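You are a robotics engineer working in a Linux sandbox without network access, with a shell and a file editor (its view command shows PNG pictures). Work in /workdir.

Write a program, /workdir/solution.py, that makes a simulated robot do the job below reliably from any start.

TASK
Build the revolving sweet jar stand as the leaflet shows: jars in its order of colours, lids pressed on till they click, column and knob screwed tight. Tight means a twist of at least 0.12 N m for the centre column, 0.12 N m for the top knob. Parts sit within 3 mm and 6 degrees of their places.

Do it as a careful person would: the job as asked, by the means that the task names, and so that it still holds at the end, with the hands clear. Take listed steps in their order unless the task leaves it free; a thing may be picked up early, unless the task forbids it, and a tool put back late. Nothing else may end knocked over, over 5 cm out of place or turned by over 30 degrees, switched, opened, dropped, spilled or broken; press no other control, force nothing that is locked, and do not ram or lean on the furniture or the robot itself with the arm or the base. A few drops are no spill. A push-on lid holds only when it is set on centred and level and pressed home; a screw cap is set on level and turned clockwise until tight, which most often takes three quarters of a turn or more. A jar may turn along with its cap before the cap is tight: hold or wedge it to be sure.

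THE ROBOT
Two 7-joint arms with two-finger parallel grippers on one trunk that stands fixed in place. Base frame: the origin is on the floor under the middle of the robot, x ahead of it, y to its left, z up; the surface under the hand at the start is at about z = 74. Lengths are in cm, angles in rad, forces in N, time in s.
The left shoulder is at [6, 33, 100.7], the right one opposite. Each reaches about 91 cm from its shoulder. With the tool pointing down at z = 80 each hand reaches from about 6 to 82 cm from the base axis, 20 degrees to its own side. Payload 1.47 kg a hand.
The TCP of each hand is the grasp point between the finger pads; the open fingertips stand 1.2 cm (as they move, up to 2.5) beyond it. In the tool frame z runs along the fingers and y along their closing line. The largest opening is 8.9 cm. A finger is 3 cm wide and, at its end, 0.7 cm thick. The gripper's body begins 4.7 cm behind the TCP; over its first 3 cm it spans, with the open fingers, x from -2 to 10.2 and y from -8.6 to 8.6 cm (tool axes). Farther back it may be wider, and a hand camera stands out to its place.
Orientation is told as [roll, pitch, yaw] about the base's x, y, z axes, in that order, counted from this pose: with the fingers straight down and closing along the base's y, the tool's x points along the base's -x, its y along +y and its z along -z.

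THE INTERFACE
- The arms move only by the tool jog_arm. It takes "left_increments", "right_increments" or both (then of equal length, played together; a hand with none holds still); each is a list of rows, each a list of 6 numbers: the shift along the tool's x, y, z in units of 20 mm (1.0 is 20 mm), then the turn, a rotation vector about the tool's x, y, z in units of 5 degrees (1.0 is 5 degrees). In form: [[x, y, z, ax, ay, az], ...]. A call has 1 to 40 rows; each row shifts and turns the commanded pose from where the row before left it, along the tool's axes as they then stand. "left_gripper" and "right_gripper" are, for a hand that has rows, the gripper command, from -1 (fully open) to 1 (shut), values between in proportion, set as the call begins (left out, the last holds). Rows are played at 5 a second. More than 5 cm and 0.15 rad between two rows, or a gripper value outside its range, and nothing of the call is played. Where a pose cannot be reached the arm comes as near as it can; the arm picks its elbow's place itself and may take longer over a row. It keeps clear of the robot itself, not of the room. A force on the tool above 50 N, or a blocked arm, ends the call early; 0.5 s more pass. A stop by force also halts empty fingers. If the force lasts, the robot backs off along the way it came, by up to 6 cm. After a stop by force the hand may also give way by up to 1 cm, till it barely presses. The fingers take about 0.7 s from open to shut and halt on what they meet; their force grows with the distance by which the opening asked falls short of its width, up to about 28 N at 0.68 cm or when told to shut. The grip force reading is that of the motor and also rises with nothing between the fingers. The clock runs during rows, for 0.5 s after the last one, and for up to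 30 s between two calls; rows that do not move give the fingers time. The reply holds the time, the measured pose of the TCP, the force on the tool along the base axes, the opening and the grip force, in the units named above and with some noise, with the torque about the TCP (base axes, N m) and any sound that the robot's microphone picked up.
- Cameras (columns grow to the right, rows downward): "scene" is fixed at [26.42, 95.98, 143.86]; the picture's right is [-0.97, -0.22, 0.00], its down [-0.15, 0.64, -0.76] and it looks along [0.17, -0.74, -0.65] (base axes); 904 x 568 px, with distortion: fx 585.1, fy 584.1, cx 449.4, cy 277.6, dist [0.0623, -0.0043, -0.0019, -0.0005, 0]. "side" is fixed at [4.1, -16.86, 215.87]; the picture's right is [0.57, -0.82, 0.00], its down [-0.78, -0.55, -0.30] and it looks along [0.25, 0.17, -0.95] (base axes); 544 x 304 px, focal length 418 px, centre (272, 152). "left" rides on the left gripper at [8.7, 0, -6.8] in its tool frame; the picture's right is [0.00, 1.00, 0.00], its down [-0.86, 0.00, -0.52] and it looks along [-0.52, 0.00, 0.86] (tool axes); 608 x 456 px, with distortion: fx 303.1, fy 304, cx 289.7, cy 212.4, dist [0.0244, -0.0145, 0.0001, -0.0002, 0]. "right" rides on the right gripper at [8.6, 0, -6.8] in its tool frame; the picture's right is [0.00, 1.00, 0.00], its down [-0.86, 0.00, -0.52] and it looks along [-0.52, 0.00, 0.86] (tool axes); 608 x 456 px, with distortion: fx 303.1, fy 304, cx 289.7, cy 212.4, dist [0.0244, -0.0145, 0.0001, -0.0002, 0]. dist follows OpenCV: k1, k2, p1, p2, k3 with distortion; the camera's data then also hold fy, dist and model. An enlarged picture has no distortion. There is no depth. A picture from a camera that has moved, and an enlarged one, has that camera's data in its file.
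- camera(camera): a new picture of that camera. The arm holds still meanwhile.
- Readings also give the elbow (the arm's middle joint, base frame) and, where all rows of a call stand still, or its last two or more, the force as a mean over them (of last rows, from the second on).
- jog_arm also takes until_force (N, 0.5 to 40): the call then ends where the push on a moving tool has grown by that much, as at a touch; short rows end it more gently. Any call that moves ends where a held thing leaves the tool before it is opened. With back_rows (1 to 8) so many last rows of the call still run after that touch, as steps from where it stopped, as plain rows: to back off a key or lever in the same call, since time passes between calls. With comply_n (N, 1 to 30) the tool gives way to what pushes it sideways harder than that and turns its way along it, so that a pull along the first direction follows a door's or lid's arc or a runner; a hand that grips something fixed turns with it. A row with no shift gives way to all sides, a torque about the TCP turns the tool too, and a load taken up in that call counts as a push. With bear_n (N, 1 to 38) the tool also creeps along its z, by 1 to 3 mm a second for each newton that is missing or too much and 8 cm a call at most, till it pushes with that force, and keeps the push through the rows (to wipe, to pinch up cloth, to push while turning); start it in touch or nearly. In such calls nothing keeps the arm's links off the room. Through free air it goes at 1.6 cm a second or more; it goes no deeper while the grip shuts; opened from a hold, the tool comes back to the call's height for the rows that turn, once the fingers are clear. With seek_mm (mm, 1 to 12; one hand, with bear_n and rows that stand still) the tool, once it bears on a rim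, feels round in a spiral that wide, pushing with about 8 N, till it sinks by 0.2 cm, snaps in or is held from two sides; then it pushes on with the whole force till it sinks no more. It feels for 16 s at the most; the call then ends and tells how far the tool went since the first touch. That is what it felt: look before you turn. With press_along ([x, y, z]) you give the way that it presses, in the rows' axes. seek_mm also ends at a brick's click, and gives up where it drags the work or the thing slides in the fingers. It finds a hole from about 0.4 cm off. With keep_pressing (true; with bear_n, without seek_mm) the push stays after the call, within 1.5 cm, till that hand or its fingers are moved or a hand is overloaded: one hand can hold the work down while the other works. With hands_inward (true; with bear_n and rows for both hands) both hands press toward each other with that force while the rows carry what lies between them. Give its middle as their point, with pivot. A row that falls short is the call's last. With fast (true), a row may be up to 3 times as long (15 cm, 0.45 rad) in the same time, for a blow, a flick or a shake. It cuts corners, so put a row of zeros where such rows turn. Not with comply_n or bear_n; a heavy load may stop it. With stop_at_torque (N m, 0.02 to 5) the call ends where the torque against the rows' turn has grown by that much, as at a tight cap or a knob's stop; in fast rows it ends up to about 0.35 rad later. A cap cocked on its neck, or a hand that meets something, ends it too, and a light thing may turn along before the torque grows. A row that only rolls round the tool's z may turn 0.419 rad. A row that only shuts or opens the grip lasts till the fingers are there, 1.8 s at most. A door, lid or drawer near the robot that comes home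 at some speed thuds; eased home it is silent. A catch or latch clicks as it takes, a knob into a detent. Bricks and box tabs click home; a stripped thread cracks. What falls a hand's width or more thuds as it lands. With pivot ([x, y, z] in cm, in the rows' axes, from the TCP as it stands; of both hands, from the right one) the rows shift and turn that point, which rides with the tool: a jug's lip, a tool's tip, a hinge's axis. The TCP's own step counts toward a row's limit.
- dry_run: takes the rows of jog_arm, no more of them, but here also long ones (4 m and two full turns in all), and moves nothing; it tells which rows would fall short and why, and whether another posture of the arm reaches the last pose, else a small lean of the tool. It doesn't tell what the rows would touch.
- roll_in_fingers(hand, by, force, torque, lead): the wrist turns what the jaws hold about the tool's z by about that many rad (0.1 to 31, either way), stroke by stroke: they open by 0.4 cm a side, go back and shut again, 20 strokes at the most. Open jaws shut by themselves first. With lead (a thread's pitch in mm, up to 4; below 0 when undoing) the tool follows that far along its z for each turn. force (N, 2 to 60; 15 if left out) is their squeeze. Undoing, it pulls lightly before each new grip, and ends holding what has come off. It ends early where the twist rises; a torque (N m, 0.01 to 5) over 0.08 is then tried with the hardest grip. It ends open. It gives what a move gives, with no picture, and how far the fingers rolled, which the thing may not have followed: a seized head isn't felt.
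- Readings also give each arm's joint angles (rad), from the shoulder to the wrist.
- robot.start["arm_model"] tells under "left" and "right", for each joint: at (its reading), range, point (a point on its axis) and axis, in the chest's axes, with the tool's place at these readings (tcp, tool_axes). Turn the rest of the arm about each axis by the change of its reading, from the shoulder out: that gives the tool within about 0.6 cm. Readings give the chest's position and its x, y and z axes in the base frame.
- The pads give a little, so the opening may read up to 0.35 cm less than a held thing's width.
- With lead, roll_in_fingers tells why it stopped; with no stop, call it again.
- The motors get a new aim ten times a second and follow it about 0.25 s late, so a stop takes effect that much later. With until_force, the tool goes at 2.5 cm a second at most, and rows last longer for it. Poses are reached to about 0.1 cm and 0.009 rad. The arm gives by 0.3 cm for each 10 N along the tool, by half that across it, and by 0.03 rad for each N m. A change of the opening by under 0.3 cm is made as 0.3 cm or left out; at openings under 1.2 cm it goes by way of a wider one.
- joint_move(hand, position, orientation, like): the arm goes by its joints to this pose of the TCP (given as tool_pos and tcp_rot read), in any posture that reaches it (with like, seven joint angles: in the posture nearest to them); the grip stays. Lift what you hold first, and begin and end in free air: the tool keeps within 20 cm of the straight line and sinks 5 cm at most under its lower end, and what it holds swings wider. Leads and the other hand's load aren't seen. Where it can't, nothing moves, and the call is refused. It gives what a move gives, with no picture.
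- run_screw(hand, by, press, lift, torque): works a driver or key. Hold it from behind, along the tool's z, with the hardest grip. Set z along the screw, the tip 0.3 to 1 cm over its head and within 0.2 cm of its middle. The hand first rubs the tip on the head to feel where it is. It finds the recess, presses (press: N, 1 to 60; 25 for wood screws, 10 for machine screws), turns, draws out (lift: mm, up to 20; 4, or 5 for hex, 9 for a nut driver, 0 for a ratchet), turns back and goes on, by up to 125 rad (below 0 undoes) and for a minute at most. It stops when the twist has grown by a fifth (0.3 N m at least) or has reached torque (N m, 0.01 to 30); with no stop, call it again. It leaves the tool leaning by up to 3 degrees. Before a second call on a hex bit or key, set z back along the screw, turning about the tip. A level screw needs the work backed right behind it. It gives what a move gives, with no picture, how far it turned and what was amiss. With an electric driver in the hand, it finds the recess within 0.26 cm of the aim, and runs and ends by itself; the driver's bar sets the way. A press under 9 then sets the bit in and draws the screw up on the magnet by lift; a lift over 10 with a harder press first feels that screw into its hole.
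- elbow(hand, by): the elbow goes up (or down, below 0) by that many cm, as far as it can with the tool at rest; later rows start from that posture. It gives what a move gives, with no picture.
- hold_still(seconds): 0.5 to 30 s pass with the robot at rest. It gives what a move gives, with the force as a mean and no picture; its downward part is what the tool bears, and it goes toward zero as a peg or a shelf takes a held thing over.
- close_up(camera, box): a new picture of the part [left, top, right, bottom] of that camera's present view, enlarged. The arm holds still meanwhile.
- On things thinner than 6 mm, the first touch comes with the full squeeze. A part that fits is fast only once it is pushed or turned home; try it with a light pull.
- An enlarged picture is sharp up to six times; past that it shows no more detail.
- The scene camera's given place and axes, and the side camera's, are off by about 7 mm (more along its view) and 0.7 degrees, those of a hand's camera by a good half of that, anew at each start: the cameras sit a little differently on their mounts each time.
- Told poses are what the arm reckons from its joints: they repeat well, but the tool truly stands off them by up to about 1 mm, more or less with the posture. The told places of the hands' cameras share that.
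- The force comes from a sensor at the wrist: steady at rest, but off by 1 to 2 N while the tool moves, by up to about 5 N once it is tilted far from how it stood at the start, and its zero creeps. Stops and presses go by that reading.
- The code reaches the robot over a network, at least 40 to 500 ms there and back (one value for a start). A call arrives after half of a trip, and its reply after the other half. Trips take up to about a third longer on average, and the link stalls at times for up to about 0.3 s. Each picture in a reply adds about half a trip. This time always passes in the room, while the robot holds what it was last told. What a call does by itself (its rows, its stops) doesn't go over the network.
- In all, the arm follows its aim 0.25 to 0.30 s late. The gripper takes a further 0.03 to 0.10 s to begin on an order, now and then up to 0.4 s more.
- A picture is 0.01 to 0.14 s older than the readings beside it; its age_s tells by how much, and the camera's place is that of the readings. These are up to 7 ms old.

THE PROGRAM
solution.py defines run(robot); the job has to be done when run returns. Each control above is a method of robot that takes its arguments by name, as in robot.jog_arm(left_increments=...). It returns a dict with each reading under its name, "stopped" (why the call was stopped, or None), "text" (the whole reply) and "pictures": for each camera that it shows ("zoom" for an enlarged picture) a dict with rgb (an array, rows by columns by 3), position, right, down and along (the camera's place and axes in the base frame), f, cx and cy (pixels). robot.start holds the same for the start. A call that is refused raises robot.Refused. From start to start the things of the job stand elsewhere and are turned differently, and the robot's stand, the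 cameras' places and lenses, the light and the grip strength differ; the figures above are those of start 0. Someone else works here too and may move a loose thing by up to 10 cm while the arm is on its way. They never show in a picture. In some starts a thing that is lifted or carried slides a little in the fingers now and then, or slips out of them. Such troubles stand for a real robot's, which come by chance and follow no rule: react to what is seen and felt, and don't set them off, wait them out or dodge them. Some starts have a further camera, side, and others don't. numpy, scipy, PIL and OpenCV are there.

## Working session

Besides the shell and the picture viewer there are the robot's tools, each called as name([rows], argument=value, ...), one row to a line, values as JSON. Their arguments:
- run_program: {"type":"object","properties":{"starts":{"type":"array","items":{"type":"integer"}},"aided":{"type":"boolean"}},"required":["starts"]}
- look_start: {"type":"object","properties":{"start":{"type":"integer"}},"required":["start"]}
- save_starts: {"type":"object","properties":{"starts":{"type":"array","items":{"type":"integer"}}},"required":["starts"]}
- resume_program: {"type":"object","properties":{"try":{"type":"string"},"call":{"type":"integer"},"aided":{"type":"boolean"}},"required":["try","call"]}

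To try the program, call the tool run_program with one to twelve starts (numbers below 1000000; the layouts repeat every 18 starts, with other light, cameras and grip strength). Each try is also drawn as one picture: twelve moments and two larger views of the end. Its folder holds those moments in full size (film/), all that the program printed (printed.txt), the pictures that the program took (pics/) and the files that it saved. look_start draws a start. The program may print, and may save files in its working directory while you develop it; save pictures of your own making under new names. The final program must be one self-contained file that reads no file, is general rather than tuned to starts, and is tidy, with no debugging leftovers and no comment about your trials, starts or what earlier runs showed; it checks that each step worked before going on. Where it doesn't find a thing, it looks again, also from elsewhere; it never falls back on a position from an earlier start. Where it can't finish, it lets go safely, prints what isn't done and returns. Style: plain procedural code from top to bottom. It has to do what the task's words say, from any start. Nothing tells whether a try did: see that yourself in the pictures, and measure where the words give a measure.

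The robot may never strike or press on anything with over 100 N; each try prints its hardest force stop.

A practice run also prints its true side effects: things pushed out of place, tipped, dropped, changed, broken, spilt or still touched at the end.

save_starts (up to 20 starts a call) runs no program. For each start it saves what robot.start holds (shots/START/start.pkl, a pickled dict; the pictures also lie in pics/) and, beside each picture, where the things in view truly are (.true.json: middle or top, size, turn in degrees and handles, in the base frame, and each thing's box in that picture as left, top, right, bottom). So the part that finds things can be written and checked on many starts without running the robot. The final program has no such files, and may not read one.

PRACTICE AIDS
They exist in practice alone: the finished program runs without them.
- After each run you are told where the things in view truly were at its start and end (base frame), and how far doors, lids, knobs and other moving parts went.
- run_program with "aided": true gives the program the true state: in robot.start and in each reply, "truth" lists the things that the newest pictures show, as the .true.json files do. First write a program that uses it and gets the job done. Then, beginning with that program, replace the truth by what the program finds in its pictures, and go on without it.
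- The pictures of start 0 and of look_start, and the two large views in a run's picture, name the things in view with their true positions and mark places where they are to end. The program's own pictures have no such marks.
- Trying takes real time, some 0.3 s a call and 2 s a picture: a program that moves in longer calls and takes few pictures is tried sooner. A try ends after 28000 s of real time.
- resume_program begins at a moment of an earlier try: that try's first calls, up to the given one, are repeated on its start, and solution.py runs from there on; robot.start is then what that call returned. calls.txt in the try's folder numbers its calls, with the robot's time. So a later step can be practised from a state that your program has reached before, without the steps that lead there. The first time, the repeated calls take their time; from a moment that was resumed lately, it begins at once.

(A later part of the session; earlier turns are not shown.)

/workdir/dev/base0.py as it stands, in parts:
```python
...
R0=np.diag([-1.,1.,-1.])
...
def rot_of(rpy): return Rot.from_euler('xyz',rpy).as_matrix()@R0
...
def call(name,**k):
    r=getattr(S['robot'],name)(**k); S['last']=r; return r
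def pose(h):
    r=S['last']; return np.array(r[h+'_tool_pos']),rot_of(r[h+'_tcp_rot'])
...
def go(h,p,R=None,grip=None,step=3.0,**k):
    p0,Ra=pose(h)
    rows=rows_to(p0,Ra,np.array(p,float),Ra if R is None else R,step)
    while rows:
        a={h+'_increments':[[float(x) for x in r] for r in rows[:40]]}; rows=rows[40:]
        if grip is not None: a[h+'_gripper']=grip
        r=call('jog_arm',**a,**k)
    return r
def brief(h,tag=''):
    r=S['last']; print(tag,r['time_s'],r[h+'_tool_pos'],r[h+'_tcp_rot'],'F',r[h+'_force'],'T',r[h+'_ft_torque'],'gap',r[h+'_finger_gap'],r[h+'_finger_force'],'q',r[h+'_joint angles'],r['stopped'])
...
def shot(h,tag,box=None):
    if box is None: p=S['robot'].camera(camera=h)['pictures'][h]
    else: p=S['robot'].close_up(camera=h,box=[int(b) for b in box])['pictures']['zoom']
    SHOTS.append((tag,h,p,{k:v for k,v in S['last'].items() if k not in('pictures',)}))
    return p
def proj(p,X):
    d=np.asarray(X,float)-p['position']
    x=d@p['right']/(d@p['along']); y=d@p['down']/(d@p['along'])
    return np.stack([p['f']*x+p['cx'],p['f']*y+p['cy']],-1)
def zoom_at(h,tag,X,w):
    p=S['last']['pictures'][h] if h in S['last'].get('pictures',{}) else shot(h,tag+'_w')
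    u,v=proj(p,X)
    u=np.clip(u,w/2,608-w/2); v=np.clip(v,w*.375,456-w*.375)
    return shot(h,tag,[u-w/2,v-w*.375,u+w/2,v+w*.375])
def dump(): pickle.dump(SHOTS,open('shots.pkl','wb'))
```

View /workdir/v/parts.png

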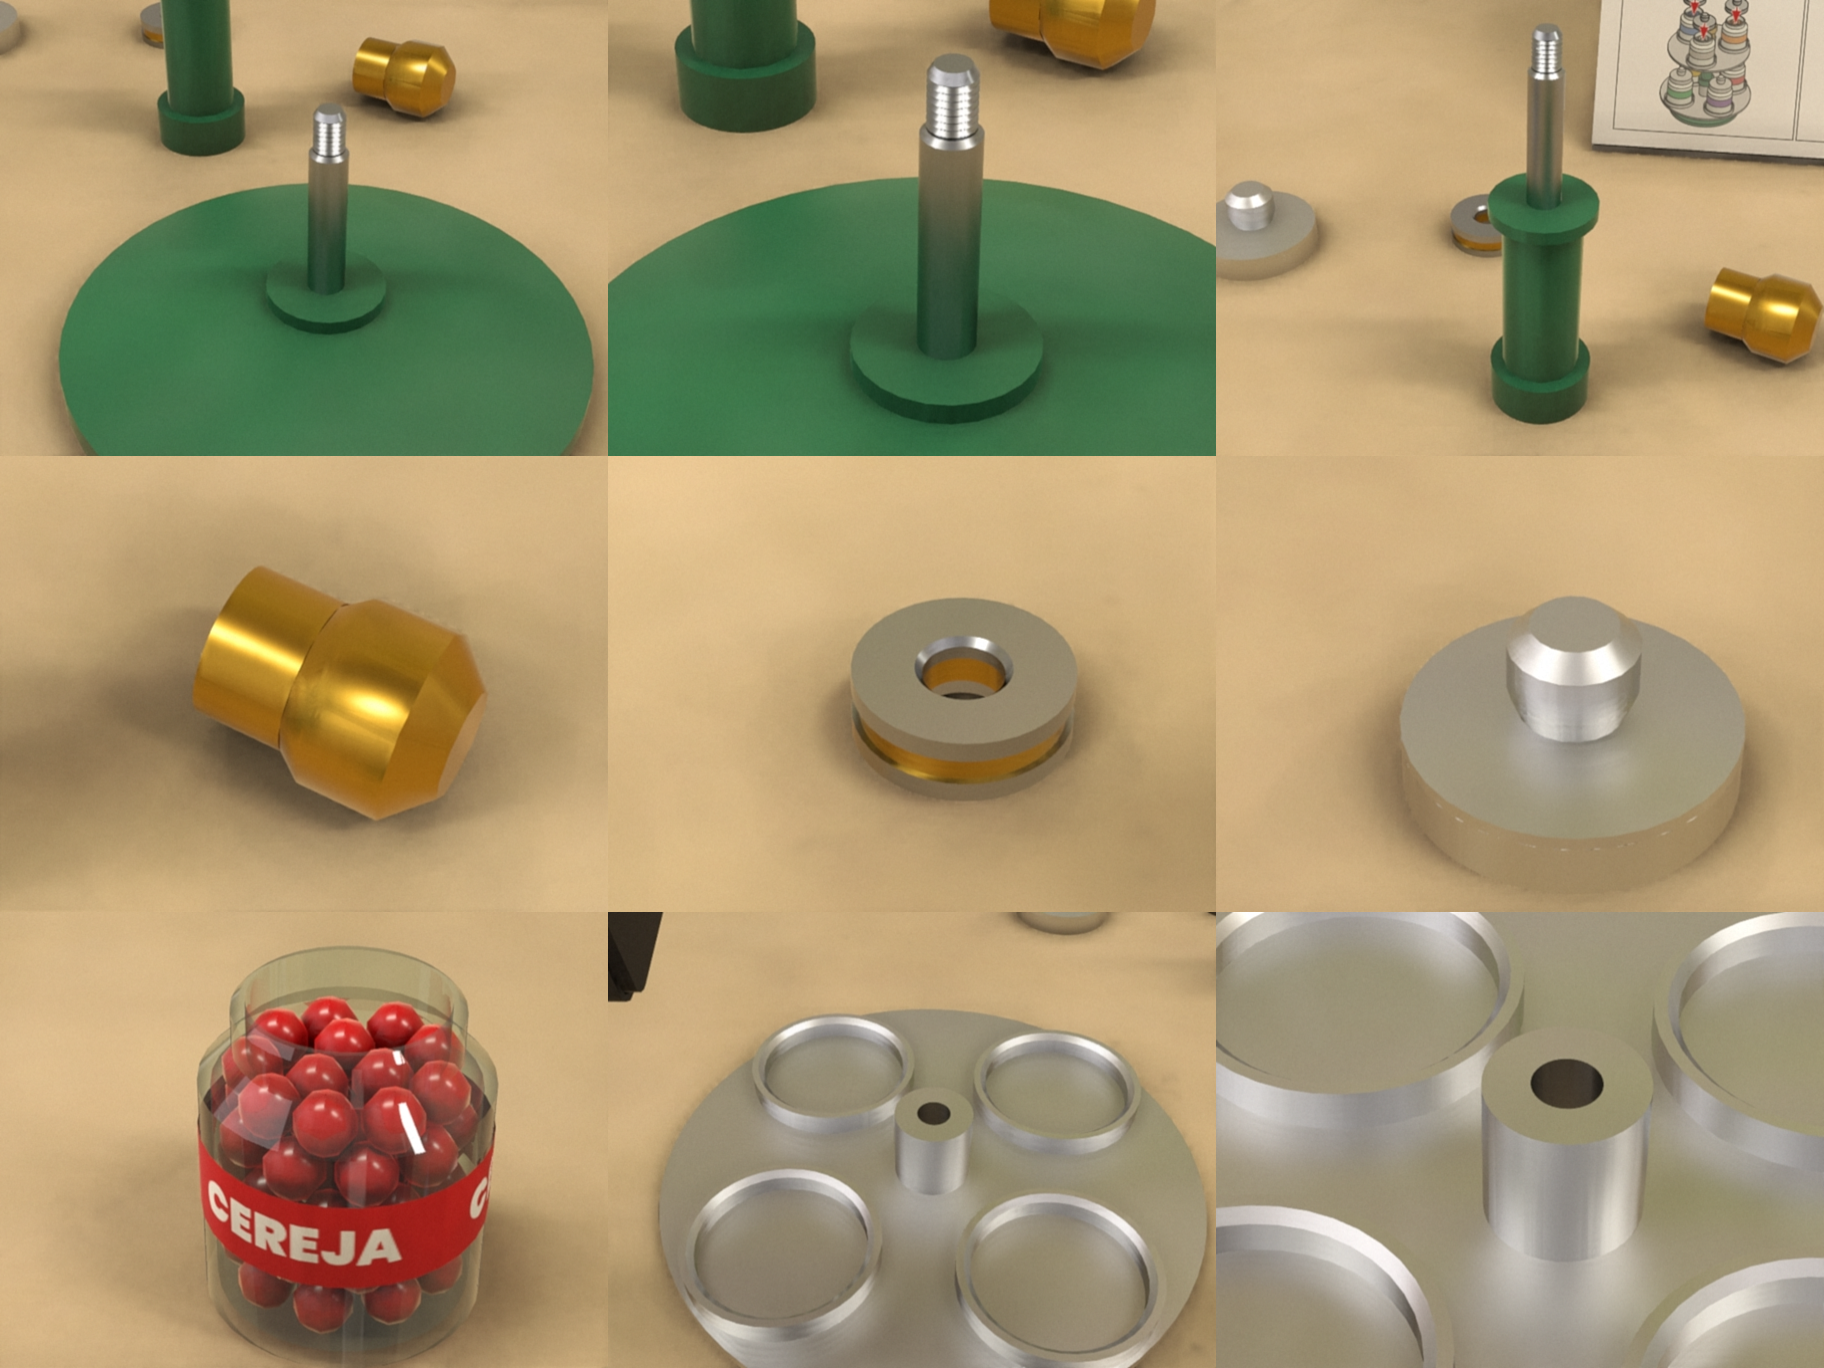

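```bash
cd /workdir; cat > dev/warp.py <<'EOF'
import pickle,cv2,numpy as np
S={t:p for t,h,p,r in pickle.load(open('runs/004_start0/shots.pkl','rb'))}
def proj(p,X):
    d=X-p['position']; z=d@p['along']
    return np.stack([p['f']*(d@p['right'])/z+p['cx'],p['f']*(d@p['down'])/z+p['cy']],-1)
def warp(t,o,w,z0,z1,k):
    p=S[t]; o=np.array(o,float); d=o-p['position']; d[2]=0; d/=np.linalg.norm(d); e=np.array([d[1],-d[0],0])
    r=np.arange(-w,w,1/k); z=np.arange(z1,z0,-1/k)
    X=o+r[None,:,None]*e+z[:,None,None]*np.array([0,0,1.])
    uv=proj(p,X).astype(np.float32)
    im=cv2.remap(p['rgb'][:,:,::-1],uv[...,0],uv[...,1],cv2.INTER_CUBIC)
    for zz in np.arange(np.ceil(z0),z1,1):
        y=int(round((z1-zz)*k)); im[y:y+1,::4]=(255,0,0); cv2.putText(im,'%d'%zz,(0,y),0,.5,(255,0,0),1)
    for rr in np.arange(-np.floor(w),w,1):
        x=int(round((rr+w)*k)); im[::4,x:x+1]=(255,0,0)
    return im
ims=[warp('foot2',[46.5,16.5,74],2.2,0,8.5,100),warp('column',[58.3,21,74],2.2,-1.5,13.5,850/15),warp('jar',[50.2,61.9,74],3.2,-1,7.5,100),np.vstack([warp('lid',[66.2,32.1,74],2.8,-1,3.25,100),warp('hub',[47.5,39.1,74],2.8,-.5,3.75,100)])]
H=min(i.shape[0] for i in ims)
cv2.imwrite('v/warp.png',np.hstack([i[:H] for i in ims]))
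EOF
python3 dev/warp.py
```

```text
(no output)
```

View /workdir/v/warp.png

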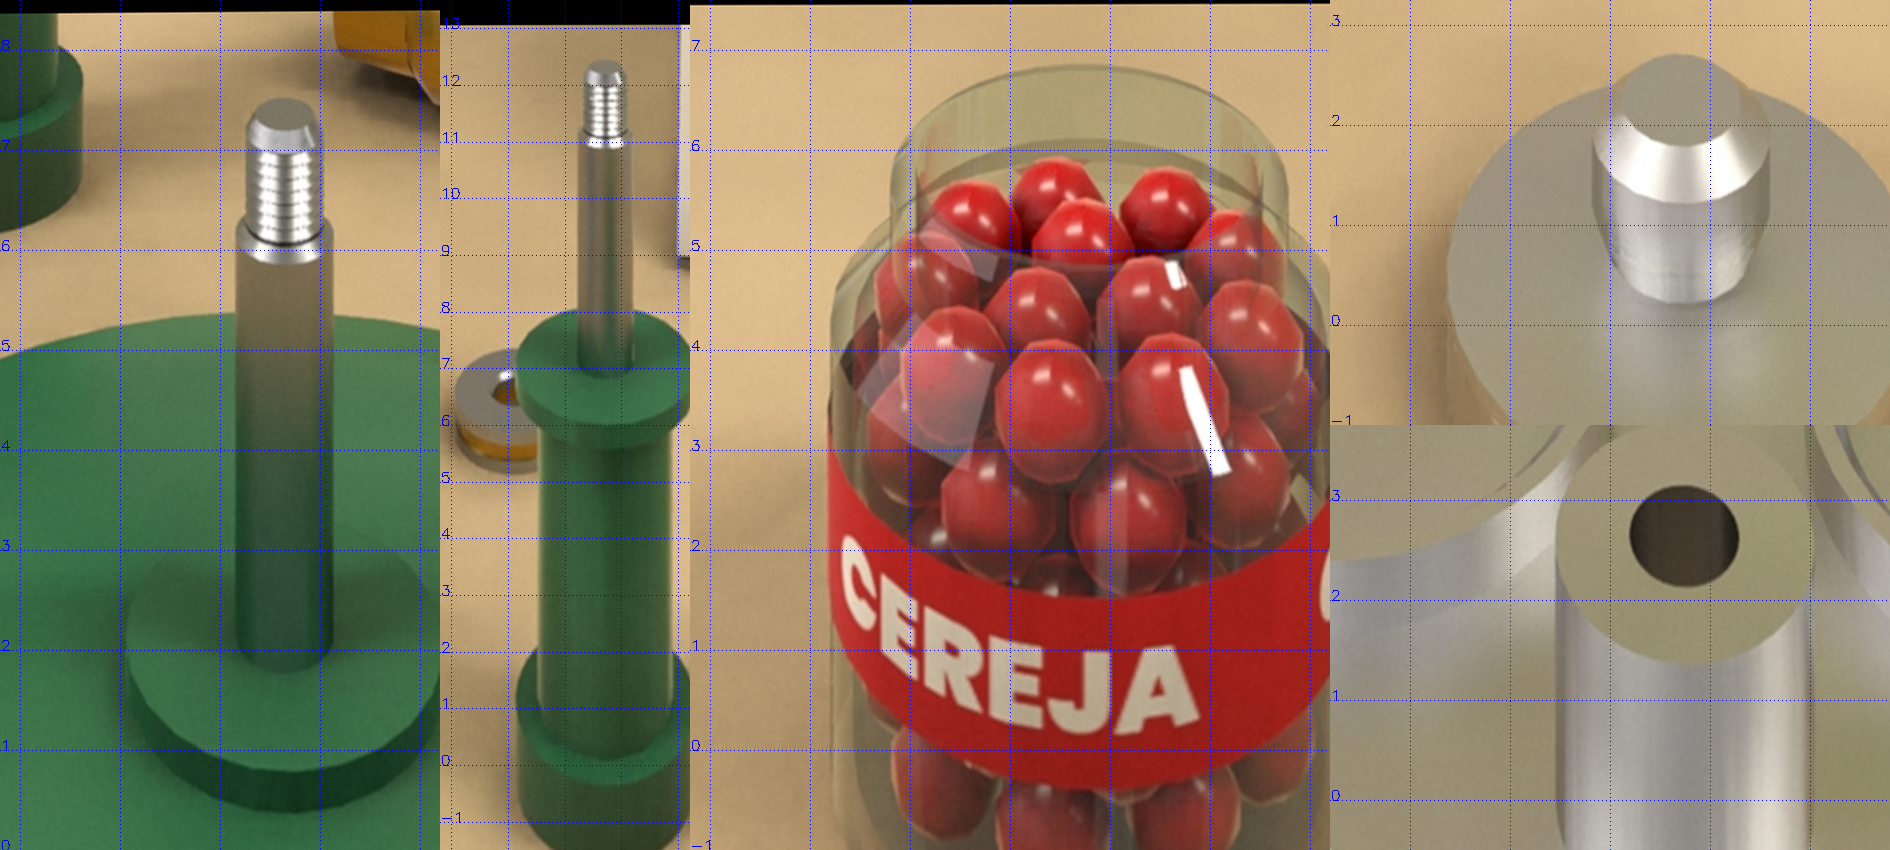

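```bash
cd /workdir/dev; cat > e2.py <<'EOF'
def run(robot):
    S['robot']=robot;S['last']=robot.start
    T={t['name']:np.array(t['centre']) for t in robot.start['truth']}
    pickle.dump(robot.start['truth'],open('truth.pkl','wb'))
    go('right',[30,-40,110])
    for h,name,zc in (('left','jar stand foot',-1.5),('right','small jar carrier',0)):
        X=T[name]+[0,0,zc]
        if h=='right':
            go('left',[30,50,110],R0)
        p0,_=pose(h)
        go(h,[X[0]-8,X[1],100],R0)
        shot(h,'fing_w')
        shot(h,'fingL',[20,230,280,425]); shot(h,'fingR',[320,230,580,425])
        for k,(yaw,pitch,roll,dist) in enumerate([(0,0,0,24),(0,0.35,0,22),(0,0,0,34),(0.9,0,0,24),(1.8,0,0,24),(2.7,0,0,24),(3.6,0,0,24),(2.7,0.3,0.2,30),(0.9,0.2,-0.3,22)]):
            yaw=-yaw
            R=Rot.from_euler('z',yaw).as_matrix()@rot_of([roll,pitch,0])
            c=X-R@np.array([-0.64,0,0.77])*0-R@np.array([-0.40,0,0.916])*dist
            p=c-R@np.array([8.7,0,-6.8])
            go(h,p,R); go(h,p,R); brief(h,'v%d'%k)
            zoom_at(h,'v%d'%k,X,(24/dist)*(250 if h=='left' else 290))
        go(h,[X[0]-8,X[1],100],R0)
        if h=='left':
            for g in (-0.5,0,0.3,0.6,1):
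                go(h,[X[0]-8,X[1],100],R0,grip=g); call('hold_still',seconds=0.7); brief(h,'g%s'%g); shot(h,'g%s'%g)
    dump()
EOF
cat base0.py e2.py > ../solution.py
```

```text
(no output)
```

run_program(starts=[0], aided=true)

```text
start 0: the program ran to its end; ended at 85 s after 99 calls; force stops 0; side effects: none; picture: runs/005_start0/film.png
truly, at the start (base frame, cm): jar stand foot middle [46.5, 16.5, 77.8], turned -102.0 degrees; thrust bearing middle [66.9, 23.0, 74.5], turned -74.0 degrees; large jar carrier middle [47.5, 39.1, 75.5], turned -96.0 degrees; red sweet jar middle [50.2, 61.9, 77.1], turned 146.0 degrees; yellow sweet jar middle [42.4, -10.6, 77.1], turned -84.0 degrees; green sweet jar middle [41.3, 55.4, 77.1], turned 166.0 degrees; purple sweet jar middle [30.4, -32.6, 77.1], turned 35.0 degrees; thrust bearing middle [44.5, 2.7, 74.5], turned 79.0 degrees; small jar carrier middle [56.5, -10.9, 75.5], turned 96.0 degrees; orange sweet jar middle [30.7, 37.8, 77.1], turned -112.0 degrees; blue sweet jar middle [53.7, -29.5, 77.1], turned -105.0 degrees; white sweet jar middle [30.1, -12.9, 77.1], turned -152.0 degrees; centre column middle [58.3, 21.0, 80.3], turned -90.0 degrees; top knob middle [60.6, 13.3, 75.3], turned -28.0 degrees; jar lid middle [66.2, 32.1, 75.3], turned -67.0 degrees; jar lid middle [32.5, 21.7, 75.3], turned 115.0 degrees
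truly, at the end (base frame, cm): jar stand foot middle [46.5, 16.5, 77.8], turned -102.0 degrees; thrust bearing middle [66.9, 23.0, 74.5], turned -74.0 degrees; large jar carrier middle [47.5, 39.1, 75.5], turned -96.0 degrees; red sweet jar middle [50.2, 61.9, 77.1], turned 146.0 degrees; yellow sweet jar middle [42.4, -10.6, 77.1], turned -84.0 degrees; green sweet jar middle [41.3, 55.4, 77.1], turned 166.0 degrees; purple sweet jar middle [30.4, -32.6, 77.1], turned 35.0 degrees; thrust bearing middle [44.5, 2.7, 74.5], turned 79.0 degrees; small jar carrier middle [56.5, -10.9, 75.5], turned 96.0 degrees; orange sweet jar middle [30.7, 37.8, 77.1], turned -112.0 degrees; blue sweet jar middle [53.7, -29.5, 77.1], turned -105.0 degrees; white sweet jar middle [30.1, -12.9, 77.1], turned -152.0 degrees; centre column middle [58.3, 21.0, 80.3], turned -90.0 degrees; top knob middle [60.6, 13.3, 75.3], turned -28.0 degrees; jar lid middle [66.2, 32.1, 75.3], turned -67.0 degrees; jar lid middle [32.5, 21.7, 75.3], turned 115.0 degrees
-3.065] None
v8 28.0 [51.11, 17.04, 88.76] [-0.302, 0.2, -0.904] F [-0.3, 0.1, -0.4] T [-0.03, -0.02, 0.0] gap 8.88 0.1 q [2.532, -1.731, -1.108, 1.639, -1.332, 2.185, -2.857] None
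g-0.5 33.4 [38.56, 16.42, 100.06] [-0.002, 0.005, -0.005] F [-0.3, -0.4, 0.0] T [0.06, -0.03, -0.02] gap 6.68 0.1 q [2.33, -1.548, -0.894, 2.176, -1.117, 2.096, -1.648] None
g0 36.3 [38.54, 16.5, 99.96] [0.002, -0.003, 0.003] F [-0.2, -0.1, 0.0] T [0.0, -0.02, 0.0] gap 4.48 0.1 q [2.325, -1.548, -0.894, 2.187, -1.121, 2.093, -1.641] None
g0.3 39.2 [38.43, 16.49, 100.07] [0.0, -0.003, 0.003] F [-0.4, -0.3, 0.1] T [0.04, -0.06, 0.0] gap 3.08 0.2 q [2.334, -1.559, -0.887, 2.185, -1.124, 2.105, -1.632] None
g0.6 42.1 [38.55, 16.52, 99.95] [-0.002, 0.005, -0.005] F [-0.3, 0.0, 0.3] T [0.0, -0.03, 0.0] gap 1.81 0.2 q [2.335, -1.56, -0.89, 2.18, -1.122, 2.107, -1.644] None
g1 45.0 [38.47, 16.48, 100.06] [0.0, -0.004, 0.004] F [-0.3, 0.0, 0.3] T [0.0, -0.04, -0.01] gap 0.0 23.0 q [2.334, -1.557, -0.887, 2.185, -1.124, 2.103, -1.634] None
v0 54.4 [55.52, -10.86, 90.66] [0.002, -0.006, -0.002] F [0.1, 0.1, 0.0] T [0.0, 0.03, 0.0] gap 8.88 0.1 q [1.23, 0.456, -0.935, 1.831, 0.417, 1.061, -3.004] None
v1 56.8 [60.9, -11.14, 87.91] [0.0, 0.347, -0.007] F [-0.2, -0.1, 0.1] T [0.03, -0.01, -0.01] gap 8.88 0.1 q [0.679, 0.904, -0.648, 1.061, 0.55, 1.669, -3.033] None
v2 60.0 [51.6, -10.99, 99.89] [0.0, 0.005, -0.005] F [0.1, 0.0, 0.0] T [0.0, 0.03, -0.01] gap 8.88 0.1 q [1.271, 0.162, -0.881, 1.817, 0.136, 1.229, -2.787] None
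v3 63.3 [55.88, -10.22, 90.72] [0.002, -0.003, -0.893] F [0.1, 0.0, 0.0] T [0.0, 0.02, 0.0] gap 8.88 0.1 q [1.237, 0.487, -0.948, 1.799, 0.442, 1.082, -2.115] None
v4 66.6 [56.73, -9.99, 90.63] [0.0, -0.002, -1.799] F [0.0, 0.1, 0.0] T [0.0, 0.01, -0.01] gap 8.88 0.2 q [1.297, 0.6, -1.07, 1.745, 0.574, 1.147, -1.29] None
v5 69.9 [57.29, -10.57, 90.74] [-0.005, 0.002, -2.698] F [0.1, 0.0, 0.1] T [0.01, 0.03, -0.01] gap 8.88 0.1 q [1.353, 0.723, -1.216, 1.719, 0.724, 1.227, -0.492] None
v6 73.2 [57.36, -11.39, 90.77] [0.007, -0.004, 2.683] F [0.0, 0.0, -0.4] T [0.02, 0.0, -0.01] gap 8.88 0.0 q [1.393, 0.848, -1.349, 1.705, 0.852, 1.321, 0.326] None
v7 76.6 [52.16, -8.39, 95.8] [0.199, 0.304, -2.703] F [0.3, -0.1, -0.2] T [0.03, 0.05, 0.0] gap 8.88 0.1 q [2.018, 0.726, -1.649, 2.117, 0.705, 0.864, -0.354] None
v8 81.8 [61.1, -10.41, 88.07] [-0.305, 0.199, -0.899] F [-0.4, -0.3, 0.0] T [0.06, -0.05, -0.02] gap 8.88 0.0 q [0.675, 0.969, -0.675, 0.946, 0.56, 1.742, -2.142] None
```

```bash
cd /workdir; head -9 runs/005_start0/printed.txt; python3 -c "
import pickle,cv2,numpy as np
S=pickle.load(open('runs/005_start0/shots.pkl','rb'))
D={(t,h):p for t,h,p,r in S}
k=[('fingL','left'),('fingR','left'),('g0.3','left'),('fingL','right'),('fingR','right'),('g1','left')]
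ims=[cv2.resize(D[x]['rgb'],(608,456))[:,:,::-1] for x in k]
ims=[(255*(i/255.)**0.6).astype(np.uint8) for i in ims]
cv2.imwrite('v/a.png',np.vstack([np.hstack(ims[i:i+3]) for i in (0,3)]))
"
```

```text
v0 7.0 [45.53, 16.45, 91.51] [-0.002, -0.007, 0.0] F [-0.3, 0.0, -0.1] T [0.0, -0.05, 0.0] gap 8.88 0.1 q [1.742, -0.297, -1.286, 2.276, -0.347, 0.972, -2.477] None
v1 9.7 [50.98, 16.46, 88.9] [0.0, 0.352, 0.002] F [-0.2, -0.3, -0.1] T [0.05, -0.03, -0.03] gap 8.88 0.0 q [2.592, -0.639, -2.079, 1.735, -0.382, 1.419, -2.508] None
v2 12.8 [41.6, 16.4, 100.65] [0.0, 0.005, 0.002] F [0.0, 0.5, 0.2] T [-0.07, -0.01, -0.01] gap 8.88 0.1 q [1.513, -0.494, -0.909, 2.194, -0.396, 1.293, -2.356] None
v3 16.1 [45.98, 17.24, 91.51] [0.002, 0.0, -0.9] F [-0.4, 0.3, -0.3] T [-0.05, -0.07, -0.01] gap 8.88 0.1 q [1.976, -0.777, -1.382, 2.217, -0.819, 1.241, -3.044] None
v4 18.8 [46.2, 17.34, 91.43] [0.002, -0.003, -1.255] F [-0.2, -0.4, 0.1] T [0.07, -0.02, 0.0] gap 8.88 0.1 q [2.464, -1.939, -0.918, 2.136, -1.574, 2.304, -3.065] None
v5 20.9 [46.2, 17.33, 91.43] [0.002, -0.003, -1.255] F [-0.4, -0.5, 0.2] T [0.08, -0.05, 0.0] gap 8.88 0.2 q [2.463, -1.939, -0.918, 2.136, -1.574, 2.304, -3.065] None
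v6 22.9 [46.2, 17.33, 91.43] [0.002, -0.003, -1.255] F [-0.3, -0.6, -0.1] T [0.09, -0.04, 0.0] gap 8.88 0.1 q [2.463, -1.939, -0.918, 2.136, -1.574, 2.304, -3.065] None
v7 25.0 [46.2, 17.34, 91.43] [0.002, -0.003, -1.255] F [-0.5, -0.4, 0.1] T [0.07, -0.06, 0.0] gap 8.88 0.0 q [2.463, -1.939, -0.918, 2.136, -1.574, 2.304, -3.065] None
v8 28.0 [51.11, 17.04, 88.76] [-0.302, 0.2, -0.904] F [-0.3, 0.1, -0.4] T [-0.03, -0.02, 0.0] gap 8.88 0.1 q [2.532, -1.731, -1.108, 1.639, -1.332, 2.185, -2.857] None
```

View /workdir/v/a.png

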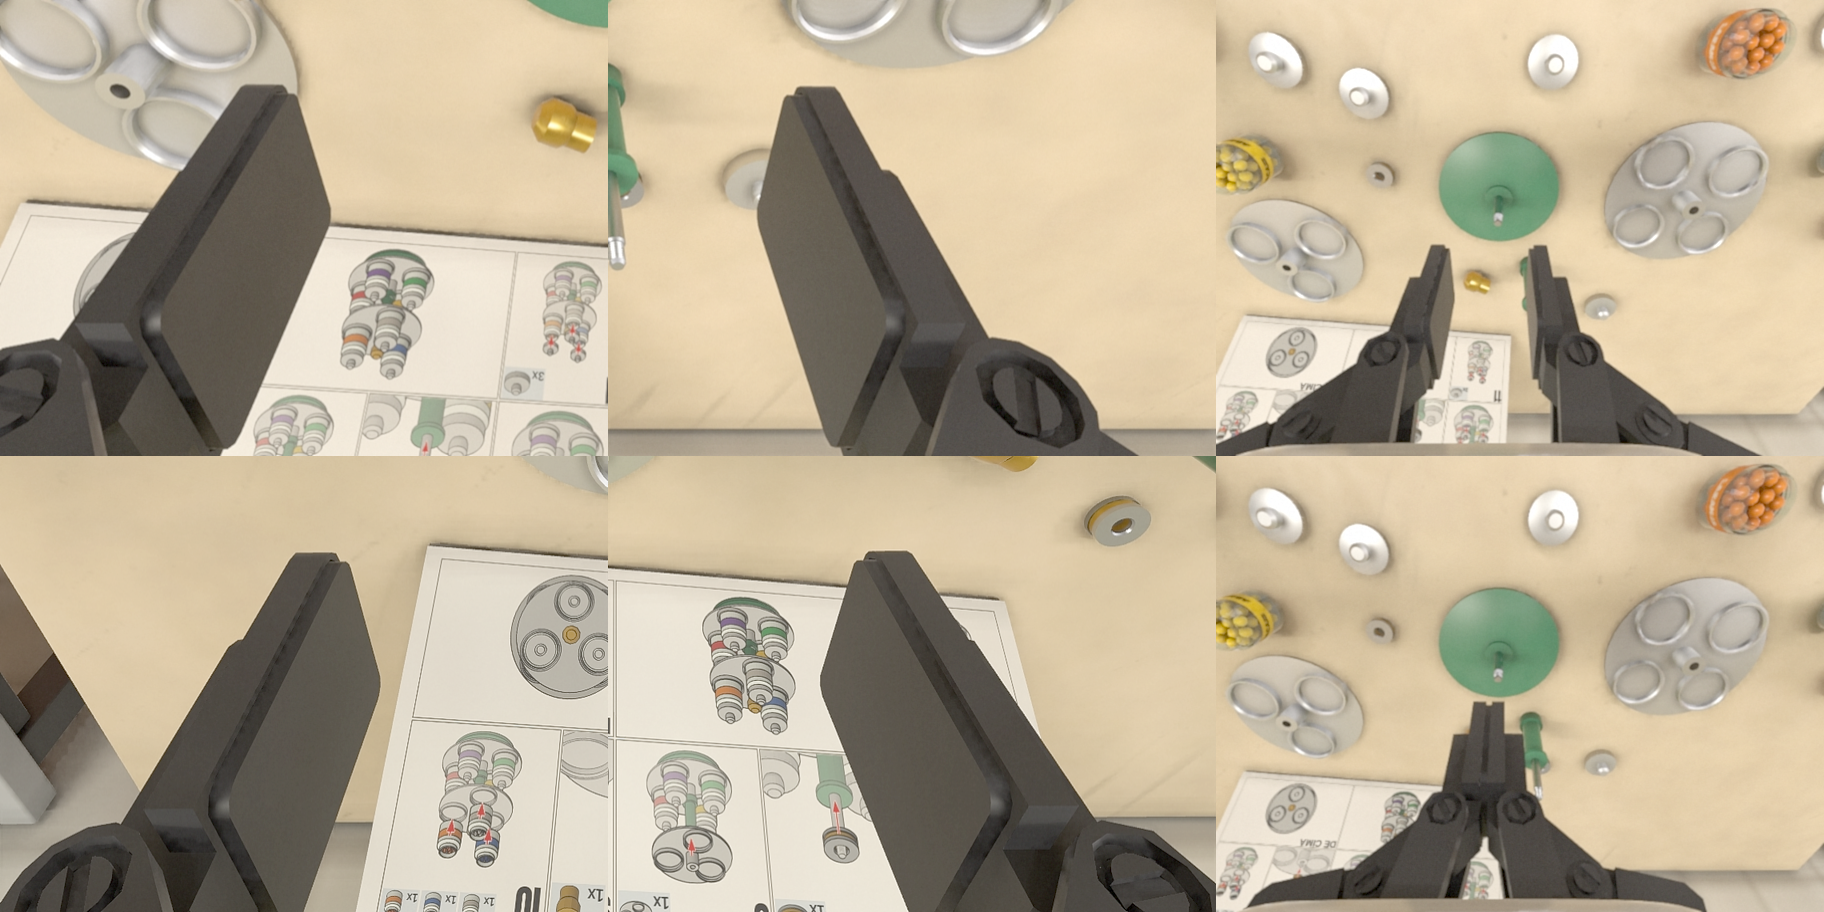

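```bash
cd /workdir; python3 - <<'EOF'
import pickle,numpy as np
from scipy.spatial.transform import Rotation as Rot
R0=np.diag([-1.,1.,-1.])
for s in range(18):
    d=pickle.load(open(f'shots/{s}/start.pkl','rb'))
    o=[]
    for h in ('left','right'):
        p=d['pictures'][h]; R=Rot.from_euler('xyz',d[h+'_tcp_rot']).as_matrix()@R0
        o.append((np.round(R.T@(p['position']-d[h+'_tool_pos']),2).tolist(),np.round(R.T@p['along'],3).tolist(),p['f'],p['cx'],p['cy']))
    print(s,o)
EOF
cat > dev/vis0.py <<'EOF'
import numpy as np, cv2
from scipy.spatial.transform import Rotation as Rot
from scipy.optimize import least_squares
def unit(v):
    return v/np.linalg.norm(v,axis=-1,keepdims=True)
def make_view(p,delta=np.zeros(6)):
    A=np.array([p['right'],p['down'],p['along']]); u,_,vt=np.linalg.svd(A); A=u@vt
    rgb=p['rgb']
    if 'dist' in p:
        K=np.array([[p['f'],0,p['cx']],[0,p['fy'],p['cy']],[0,0,1]]);K2=K.copy();K2[1,1]=p['f']
        rgb=cv2.undistort(rgb,K,np.array(p['dist']),None,K2)
    v=dict(rgb=rgb,A0=A,C0=np.array(p['position']),f=p['f'],c=np.array([p['cx'],p['cy']]),fields={})
    return with_delta(v,delta)
def with_delta(v,d):
    v=dict(v); v['A']=Rot.from_rotvec(d[3:]).as_matrix().T@v['A0']; v['C']=v['C0']+d[:3]@v['A0']; return v
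def project(v,X):
    d=(X-v['C'])@v['A'].T
    return v['f']*d[...,:2]/d[...,2:]+v['c']
def field(v,sigma):
    if sigma not in v['fields']:
        L=np.log(v['rgb'].astype(np.float32)+12)
        F=np.dstack([L.mean(2),2*(L[...,0]-L[...,1]),2*(L[...,1]-L[...,2])])
        F=cv2.GaussianBlur(F,(0,0),sigma)
        v['fields'][sigma]=(cv2.Sobel(F,-1,1,0)*(sigma*2.5/8),cv2.Sobel(F,-1,0,1)*(sigma*2.5/8))
    return v['fields'][sigma]
def strength(v,uv,n,sigma):
    gx,gy=field(v,sigma); uv=uv.astype(np.float32)
    g=cv2.remap(gx,uv,None,cv2.INTER_LINEAR)*n[...,:1]+cv2.remap(gy,uv,None,cv2.INTER_LINEAR)*n[...,1:]
    return np.linalg.norm(g,axis=-1)
def normals(v,P,T):
    uv=project(v,P); t=unit(project(v,P+0.01*T)-uv)
    return uv,np.stack([t[:,1],-t[:,0]],1)
def find_edges(v,P,T,reach,sigma=1.2):
    uv,n=normals(v,P,T); s=np.arange(-reach,reach+.1,.5)
    g=strength(v,uv[:,None]+s[None,:,None]*n[:,None],n[:,None],sigma)
    peak=(g[:,1:-1]>g[:,:-2])&(g[:,1:-1]>=g[:,2:])
    sc=peak*g[:,1:-1]/(g[:,1:-1]+.08)*np.exp(-.5*(s[1:-1]/(reach*.6))**2)
    k=sc.argmax(1)+1; i=np.arange(len(k)); a,b,c=g[i,k-1],g[i,k],g[i,k+1]
    off=s[k]+.25*(a-c)/np.minimum(a-2*b+c,-1e-6)
    w=np.where(sc.max(1)>0,np.clip((b-.02)/(b+.06),0,1),0)
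    h,wd=v['rgb'].shape[:2]; w*=(uv[:,0]>reach)&(uv[:,0]<wd-reach)&(uv[:,1]>reach)&(uv[:,1]<h-reach)
    return uv+np.where(w>0,off,0)[:,None]*n,n,w
def solid(profile):
    pr=np.array(profile,float); k=100
    m=np.zeros((int(pr[:,1].max()*k)+3,int(pr[:,0].max()*k)+3),np.uint8)
    cv2.fillPoly(m,[np.round(pr*k+[0,1]).astype(np.int32)],1)
    return cv2.erode(m,np.ones((5,5),np.uint8))
def hidden(P,C,mask,off=(0,0,0)):
    t=np.r_[np.arange(.04,1,.04),np.arange(1,14,.1)]
    Q=P[:,None]+t[None,:,None]*unit(C-P)[:,None]-np.array(off)
    r=(np.hypot(Q[...,0],Q[...,1])*100+.5).astype(int); z=(Q[...,2]*100+1.5).astype(int)
    return mask[np.clip(z,0,mask.shape[0]-1),np.clip(r,0,mask.shape[1]-1)].any(1)
def draw(v,sets,k=1):
    im=cv2.resize(v['rgb'][:,:,::-1],None,fx=k,fy=k,interpolation=cv2.INTER_CUBIC).copy()
    for P,col in sets:
        for u in project(v,P): cv2.circle(im,tuple(np.round(((u+.5)*k-.5)*8).astype(int)),6,col,-1,cv2.LINE_AA,3)
    return im
EOF
cat > dev/ba1.py <<'EOF'
import sys,pickle; sys.path.insert(0,'/workdir/dev')
from vis0 import *
def ring_pts(r,z,n,c=(0,0)):
    a=np.arange(n)*2*np.pi/n+.013
    return np.stack([c[0]+r*np.cos(a),c[1]+r*np.sin(a),z+0*a],1),np.stack([-np.sin(a),np.cos(a),0*a],1)
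def side_pts(r,z0,z1,C,n):
    d=np.hypot(C[0],C[1]); a=np.arctan2(C[1],C[0]); b=np.arccos(min(1,r/d))
    z=np.linspace(z0,z1,n)
    P=np.vstack([np.stack([r*np.cos(a+s*b)+0*z,r*np.sin(a+s*b)+0*z,z],1) for s in(1,-1)])
    return P,np.tile([0,0,1.],(len(P),1))
FOOT=[(0,0),(7.2,0),(7.2,.6),(1.6,2.0),(1.6,2.4),(.5,2.4),(.5,6.4),(.4,6.5),(.4,7.42),(.275,7.6),(0,7.6)]
M=solid(FOOT)
def model(g,C):
    a=[ring_pts(g[0],g[1],120),ring_pts(g[2],g[3],40),ring_pts(g[4],7.6,24),side_pts(g[5],2.9,6.2,C,15),side_pts(g[6],6.6,7.3,C,5)]
    return np.vstack([x[0] for x in a]),np.vstack([x[1] for x in a])
if __name__=='__main__':
    S=pickle.load(open(sys.argv[1]+'/shots.pkl','rb'))
    V=[make_view(p) for t,h,p,r in S if h=='left' and t[0]=='v' and not t.endswith('_w')]
    T={t['name']:np.array(t['centre']) for t in pickle.load(open(sys.argv[1]+'/truth.pkl','rb'))}
    o=T['jar stand foot'].copy(); o[2]=74
    g0=np.array([7.2,.6,1.6,2.4,.275,.5,.4])
    x=np.r_[np.zeros(6),o,g0]
    for it,reach in enumerate([30,20,12,8,5,4,3,3,3]):
        obs=[]
        for v in V:
            v=with_delta(v,x[:6]); P,Tn=model(x[9:],v['C']-x[6:9]); P0,_=model(g0,v['C']-x[6:9]); ok=~hidden(P0,v['C']-x[6:9],M)
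            if it<2: ok[120:]=False
            e,n,w=find_edges(v,P+x[6:9],Tn,reach); obs.append((e,n,w*ok))
        def res(x):
            r=[]
            for v,(e,n,w) in zip(V,obs):
                v=with_delta(v,x[:6]); P,_=model(x[9:],v['C']-x[6:9]); r.append(w*((project(v,P+x[6:9])-e)*n).sum(1))
            return np.concatenate(r+[(x[9:]-g0)*(1000 if it<5 else 10),x[:3]*3,x[3:6]*200])
        s=least_squares(res,x,loss='soft_l1',f_scale=max(.5,reach/6),x_scale='jac'); x=s.x
        print(it,np.round(x,4),np.sqrt(np.mean(s.fun**2)))
    ims=[]
    for v,(e,n,w) in zip(V,obs):
        v=with_delta(v,x[:6]); P,_=model(x[9:],v['C']-x[6:9]); ims.append(cv2.resize(draw(v,[(P[w>0]+x[6:9],(0,0,255))]),(608,456)))
        print(np.round(np.sqrt(np.mean((((project(v,P+x[6:9])-e)*n).sum(1)[w>.3])**2)),2),end=' ')
    cv2.imwrite('/workdir/v/a.png',np.hstack([ims[0],ims[1],ims[8]]))
EOF
python3 dev/ba1.py runs/005_start0
```

```text
0 [([8.7, 0.09, -6.74], [-0.517, -0.002, 0.856], 303.1, 289.7, 212.4), ([8.59, 0.01, -6.78], [-0.516, -0.001, 0.857], 303.1, 289.7, 212.4)]
1 [([8.67, 0.08, -6.75], [-0.517, -0.001, 0.856], 303.1, 289.7, 212.4), ([8.6, 0.01, -6.76], [-0.517, 0.0, 0.856], 303.1, 289.7, 212.4)]
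2 [([8.68, 0.08, -6.75], [-0.517, 0.001, 0.856], 303.1, 289.7, 212.4), ([8.62, 0.01, -6.79], [-0.517, 0.0, 0.856], 303.1, 289.7, 212.4)]
3 [([8.67, 0.05, -6.77], [-0.517, 0.001, 0.856], 303.1, 289.7, 212.4), ([8.57, 0.05, -6.79], [-0.515, -0.001, 0.857], 303.1, 289.7, 212.4)]
4 [([8.68, 0.09, -6.74], [-0.517, -0.0, 0.856], 303.1, 289.7, 212.4), ([8.6, 0.0, -6.74], [-0.517, 0.0, 0.856], 303.1, 289.7, 212.4)]
5 [([8.45, 0.12, -6.36], [-0.518, -0.0, 0.856], 303.1, 289.7, 212.4), ([8.61, 0.02, -6.79], [-0.518, -0.001, 0.856], 303.1, 289.7, 212.4)]
6 [([8.67, 0.09, -6.74], [-0.518, 0.0, 0.856], 303.1, 289.7, 212.4), ([8.6, 0.0, -6.76], [-0.517, -0.0, 0.856], 303.1, 289.7, 212.4)]
7 [([8.66, 0.09, -6.75], [-0.516, -0.0, 0.857], 303.1, 289.7, 212.4), ([8.61, 0.01, -6.78], [-0.516, -0.001, 0.857], 303.1, 289.7, 212.4)]
8 [([8.68, 0.08, -6.72], [-0.516, -0.001, 0.856], 303.1, 289.7, 212.4), ([8.61, 0.02, -6.78], [-0.517, -0.0, 0.856], 303.1, 289.7, 212.4)]
9 [([8.68, 0.08, -6.77], [-0.516, -0.001, 0.856], 303.1, 289.7, 212.4), ([8.61, 0.01, -6.79], [-0.517, -0.001, 0.856], 303.1, 289.7, 212.4)]
10 [([8.71, 0.09, -6.75], [-0.516, -0.0, 0.856], 303.1, 289.7, 212.4), ([8.62, 0.03, -6.74], [-0.517, -0.0, 0.856], 303.1, 289.7, 212.4)]
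11 [([8.68, 0.1, -6.77], [-0.518, 0.0, 0.856], 303.1, 289.7, 212.4), ([8.62, 0.03, -6.76], [-0.518, -0.001, 0.855], 303.1, 289.7, 212.4)]
12 [([8.69, 0.1, -6.76], [-0.516, 0.0, 0.857], 303.1, 289.7, 212.4), ([8.55, 0.0, -6.71], [-0.516, 0.002, 0.856], 303.1, 289.7, 212.4)]
13 [([8.65, 0.08, -6.68], [-0.516, -0.0, 0.857], 303.1, 289.7, 212.4), ([8.62, 0.02, -6.77], [-0.517, -0.0, 0.856], 303.1, 289.7, 212.4)]
14 [([8.68, 0.09, -6.76], [-0.516, 0.0, 0.857], 303.1, 289.7, 212.4), ([8.6, 0.01, -6.76], [-0.517, -0.0, 0.856], 303.1, 289.7, 212.4)]
15 [([8.67, 0.07, -6.75], [-0.518, -0.0, 0.855], 303.1, 289.7, 212.4), ([8.6, -0.01, -6.78], [-0.517, -0.001, 0.856], 303.1, 289.7, 212.4)]
16 [([8.68, 0.08, -6.75], [-0.516, 0.0, 0.857], 303.1, 289.7, 212.4), ([8.61, 0.01, -6.75], [-0.517, 0.0, 0.856], 303.1, 289.7, 212.4)]
17 [([8.69, 0.08, -6.73], [-0.518, -0.0, 0.856], 303.1, 289.7, 212.4), ([8.62, 0.0, -6.77], [-0.518, -0.002, 0.856], 303.1, 289.7, 212.4)]
0 [ 3.81600e-01  2.04900e-01 -3.51300e-01  2.30000e-03  3.50000e-03
  1.98000e-02  4.64132e+01  1.64510e+01  7.41663e+01  7.19950e+00
  6.00000e-01  1.60000e+00  2.40000e+00  2.75000e-01  5.00000e-01
  4.00000e-01] 1.192623731636985
1 [ 4.40100e-01  1.63100e-01 -4.56500e-01  2.30000e-03  5.50000e-03
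 -4.40000e-03  4.63684e+01  1.64454e+01  7.42207e+01  7.19970e+00
  6.00000e-01  1.60000e+00  2.40000e+00  2.75000e-01  5.00000e-01
  4.00000e-01] 0.3029340360841576
2 [ 4.03400e-01  3.04500e-01 -3.05200e-01  9.20000e-03  5.80000e-03
 -9.00000e-04  4.63571e+01  1.64344e+01  7.40334e+01  7.20060e+00
  6.18800e-01  1.60040e+00  2.39870e+00  2.90500e-01  4.91500e-01
  4.01300e-01] 1.0469116461627943
3 [ 4.21200e-01  2.65300e-01 -3.55800e-01  7.10000e-03  5.30000e-03
 -8.00000e-04  4.63630e+01  1.64397e+01  7.40253e+01  7.20020e+00
  6.81100e-01  1.60040e+00  2.39890e+00  3.06400e-01  4.89200e-01
  4.02600e-01] 2.1020418229484186
4 [ 4.27600e-01  2.46400e-01 -3.86900e-01  6.10000e-03  5.20000e-03
 -8.00000e-04  4.63649e+01  1.64425e+01  7.40231e+01  7.20000e+00
  7.15300e-01  1.60030e+00  2.39920e+00  3.06800e-01  4.88500e-01
  4.04900e-01] 2.7582597899669707
5 [ 4.37100e-01  1.67900e-01 -2.83900e-01  3.20000e-03  5.20000e-03
 -2.20000e-03  4.63733e+01  1.64523e+01  7.39824e+01  7.14480e+00
  8.56700e-01  1.58640e+00  2.36650e+00  3.11500e-01  4.82000e-01
  4.16800e-01] 0.5606416275513693
6 [ 4.36400e-01  1.66000e-01 -2.87000e-01  3.10000e-03  5.30000e-03
 -2.50000e-03  4.63736e+01  1.64521e+01  7.39830e+01  7.14470e+00
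  8.59400e-01  1.58610e+00  2.36440e+00  3.09600e-01  4.82500e-01
  4.15300e-01] 0.5149994235405523
7 [ 4.35100e-01  1.65100e-01 -2.86300e-01  3.10000e-03  5.40000e-03
 -2.70000e-03  4.63735e+01  1.64524e+01  7.39825e+01  7.14430e+00
  8.60400e-01  1.58580e+00  2.36360e+00  3.09400e-01  4.82400e-01
  4.14600e-01] 0.508176049706169
8 [ 4.34700e-01  1.64900e-01 -2.86200e-01  3.10000e-03  5.40000e-03
 -2.80000e-03  4.63734e+01  1.64524e+01  7.39821e+01  7.14430e+00
  8.60500e-01  1.58590e+00  2.36410e+00  3.09400e-01  4.82700e-01
  4.14100e-01] 0.5046062735847513
0.69 0.69 0.56 0.91 0.44 0.46 0.51 0.52 0.68 
```

View /workdir/v/a.png

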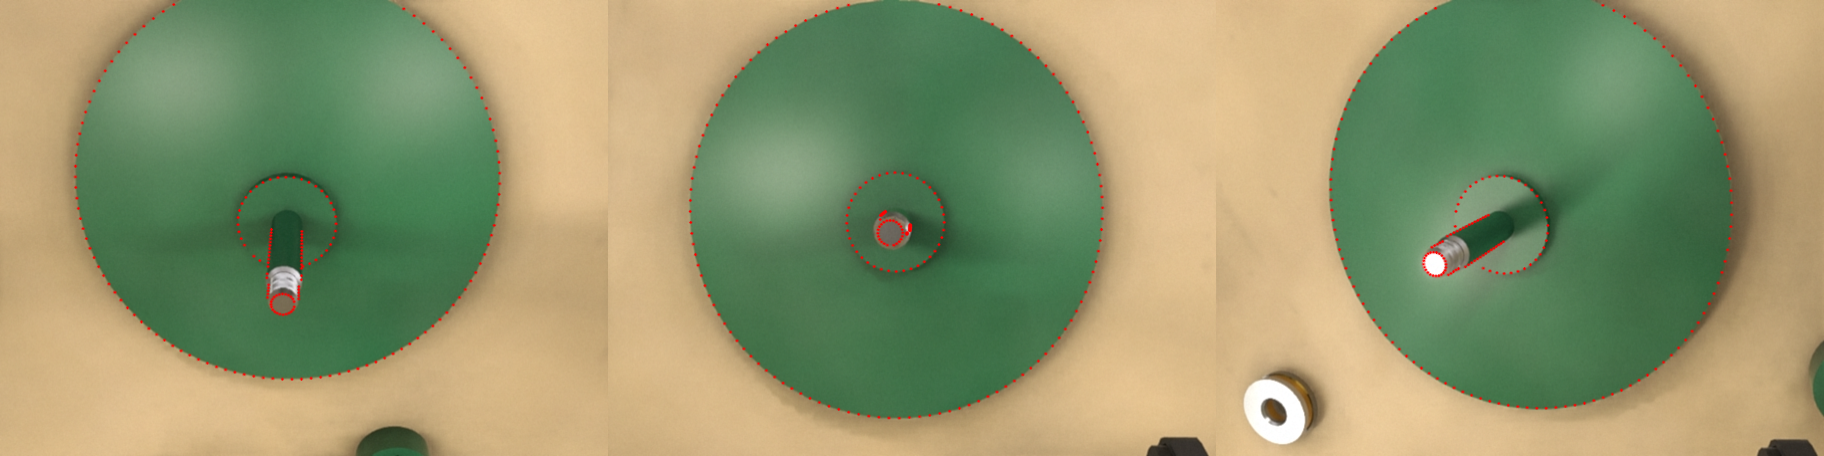

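```bash
cd /workdir/dev; cat > e3.py <<'EOF'
def run(robot):
    S['robot']=robot;S['last']=robot.start
    T={t['name']:np.array(t['centre']) for t in robot.start['truth']}
    pickle.dump(robot.start['truth'],open('truth.pkl','wb'))
    def b(tag):
        r=S['last'];print(tag,r['time_s'],r['left_tool_pos'],r['left_tcp_rot'],r['left_joint angles'])
    if abs(T['jar stand foot'][1]-7.6)<.2:
        call('jog_arm',left_increments=[[0,1,0,0,0,0]]*5); b('10')
        call('hold_still',seconds=1); b('hold')
        for k in range(2): call('jog_arm',left_increments=[[0,0,0,0,0,0]]); b('zero')
        for d in (.02,.02,.02,-.02,-.02,.05,.05,-.05,-.05,.1,-.1,.2,-.2,1,-1):
            call('jog_arm',left_increments=[[d/2,0,0,0,0,0]]); b('x %s'%d)
        call('hold_still',seconds=1); b('hold')
        for d in (.002,.002,-.004,.01,-.01):
            call('jog_arm',left_increments=[[0,0,0,0,d/.08727,0]]); b('ry %s'%d)
        r=robot.dry_run(left_increments=[[-20,0,0,0,0,0]]); print(r['text'][-600:]); print({k:v for k,v in r.items() if k not in('text','truth') and not k.startswith(('left_','right_'))})
    go('right',[30,-40,110])
    for h,sg in (('left',1),('right',-1)):
        X=T['jar stand foot']+[0,0,-1.5]
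        if h=='right':
            go('left',[30,55,110],R0)
        go(h,[X[0]-8,X[1],100],R0)
        shot(h,'fing_w')
        shot(h,'fingL',[20,230,280,425]); shot(h,'fingR',[320,230,580,425])
        for k,(yaw,pitch,roll,dist) in enumerate([(0,0,0,24),(0,0.35,0,22),(0,-0.3,0,24),(0,0,0,38),(0.9,0.2,0.4,23),(1.6,0,0,24),(2.4,0.3,-.3,22),(3.14,0,0,24),(3.14,0.3,0.2,34),(3.9,-0.1,0,22)]):
            R=Rot.from_euler('z',yaw*sg).as_matrix()@rot_of([roll*sg,pitch,0])
            c=X-R@np.array([-0.46,0,0.888])*dist
            p=c-R@np.array([8.7,0,-6.8])
            go(h,p,R); call('hold_still',seconds=.5)
            zoom_at(h,'v%d'%k,X,(24/dist)*290)
        go(h,[X[0]-8,X[1],100],rot_of([0,0,2*sg]))
        go(h,[X[0]-8,X[1],100],R0)
    dump()
EOF
cat base0.py e3.py > ../solution.py
```

```text
(no output)
```

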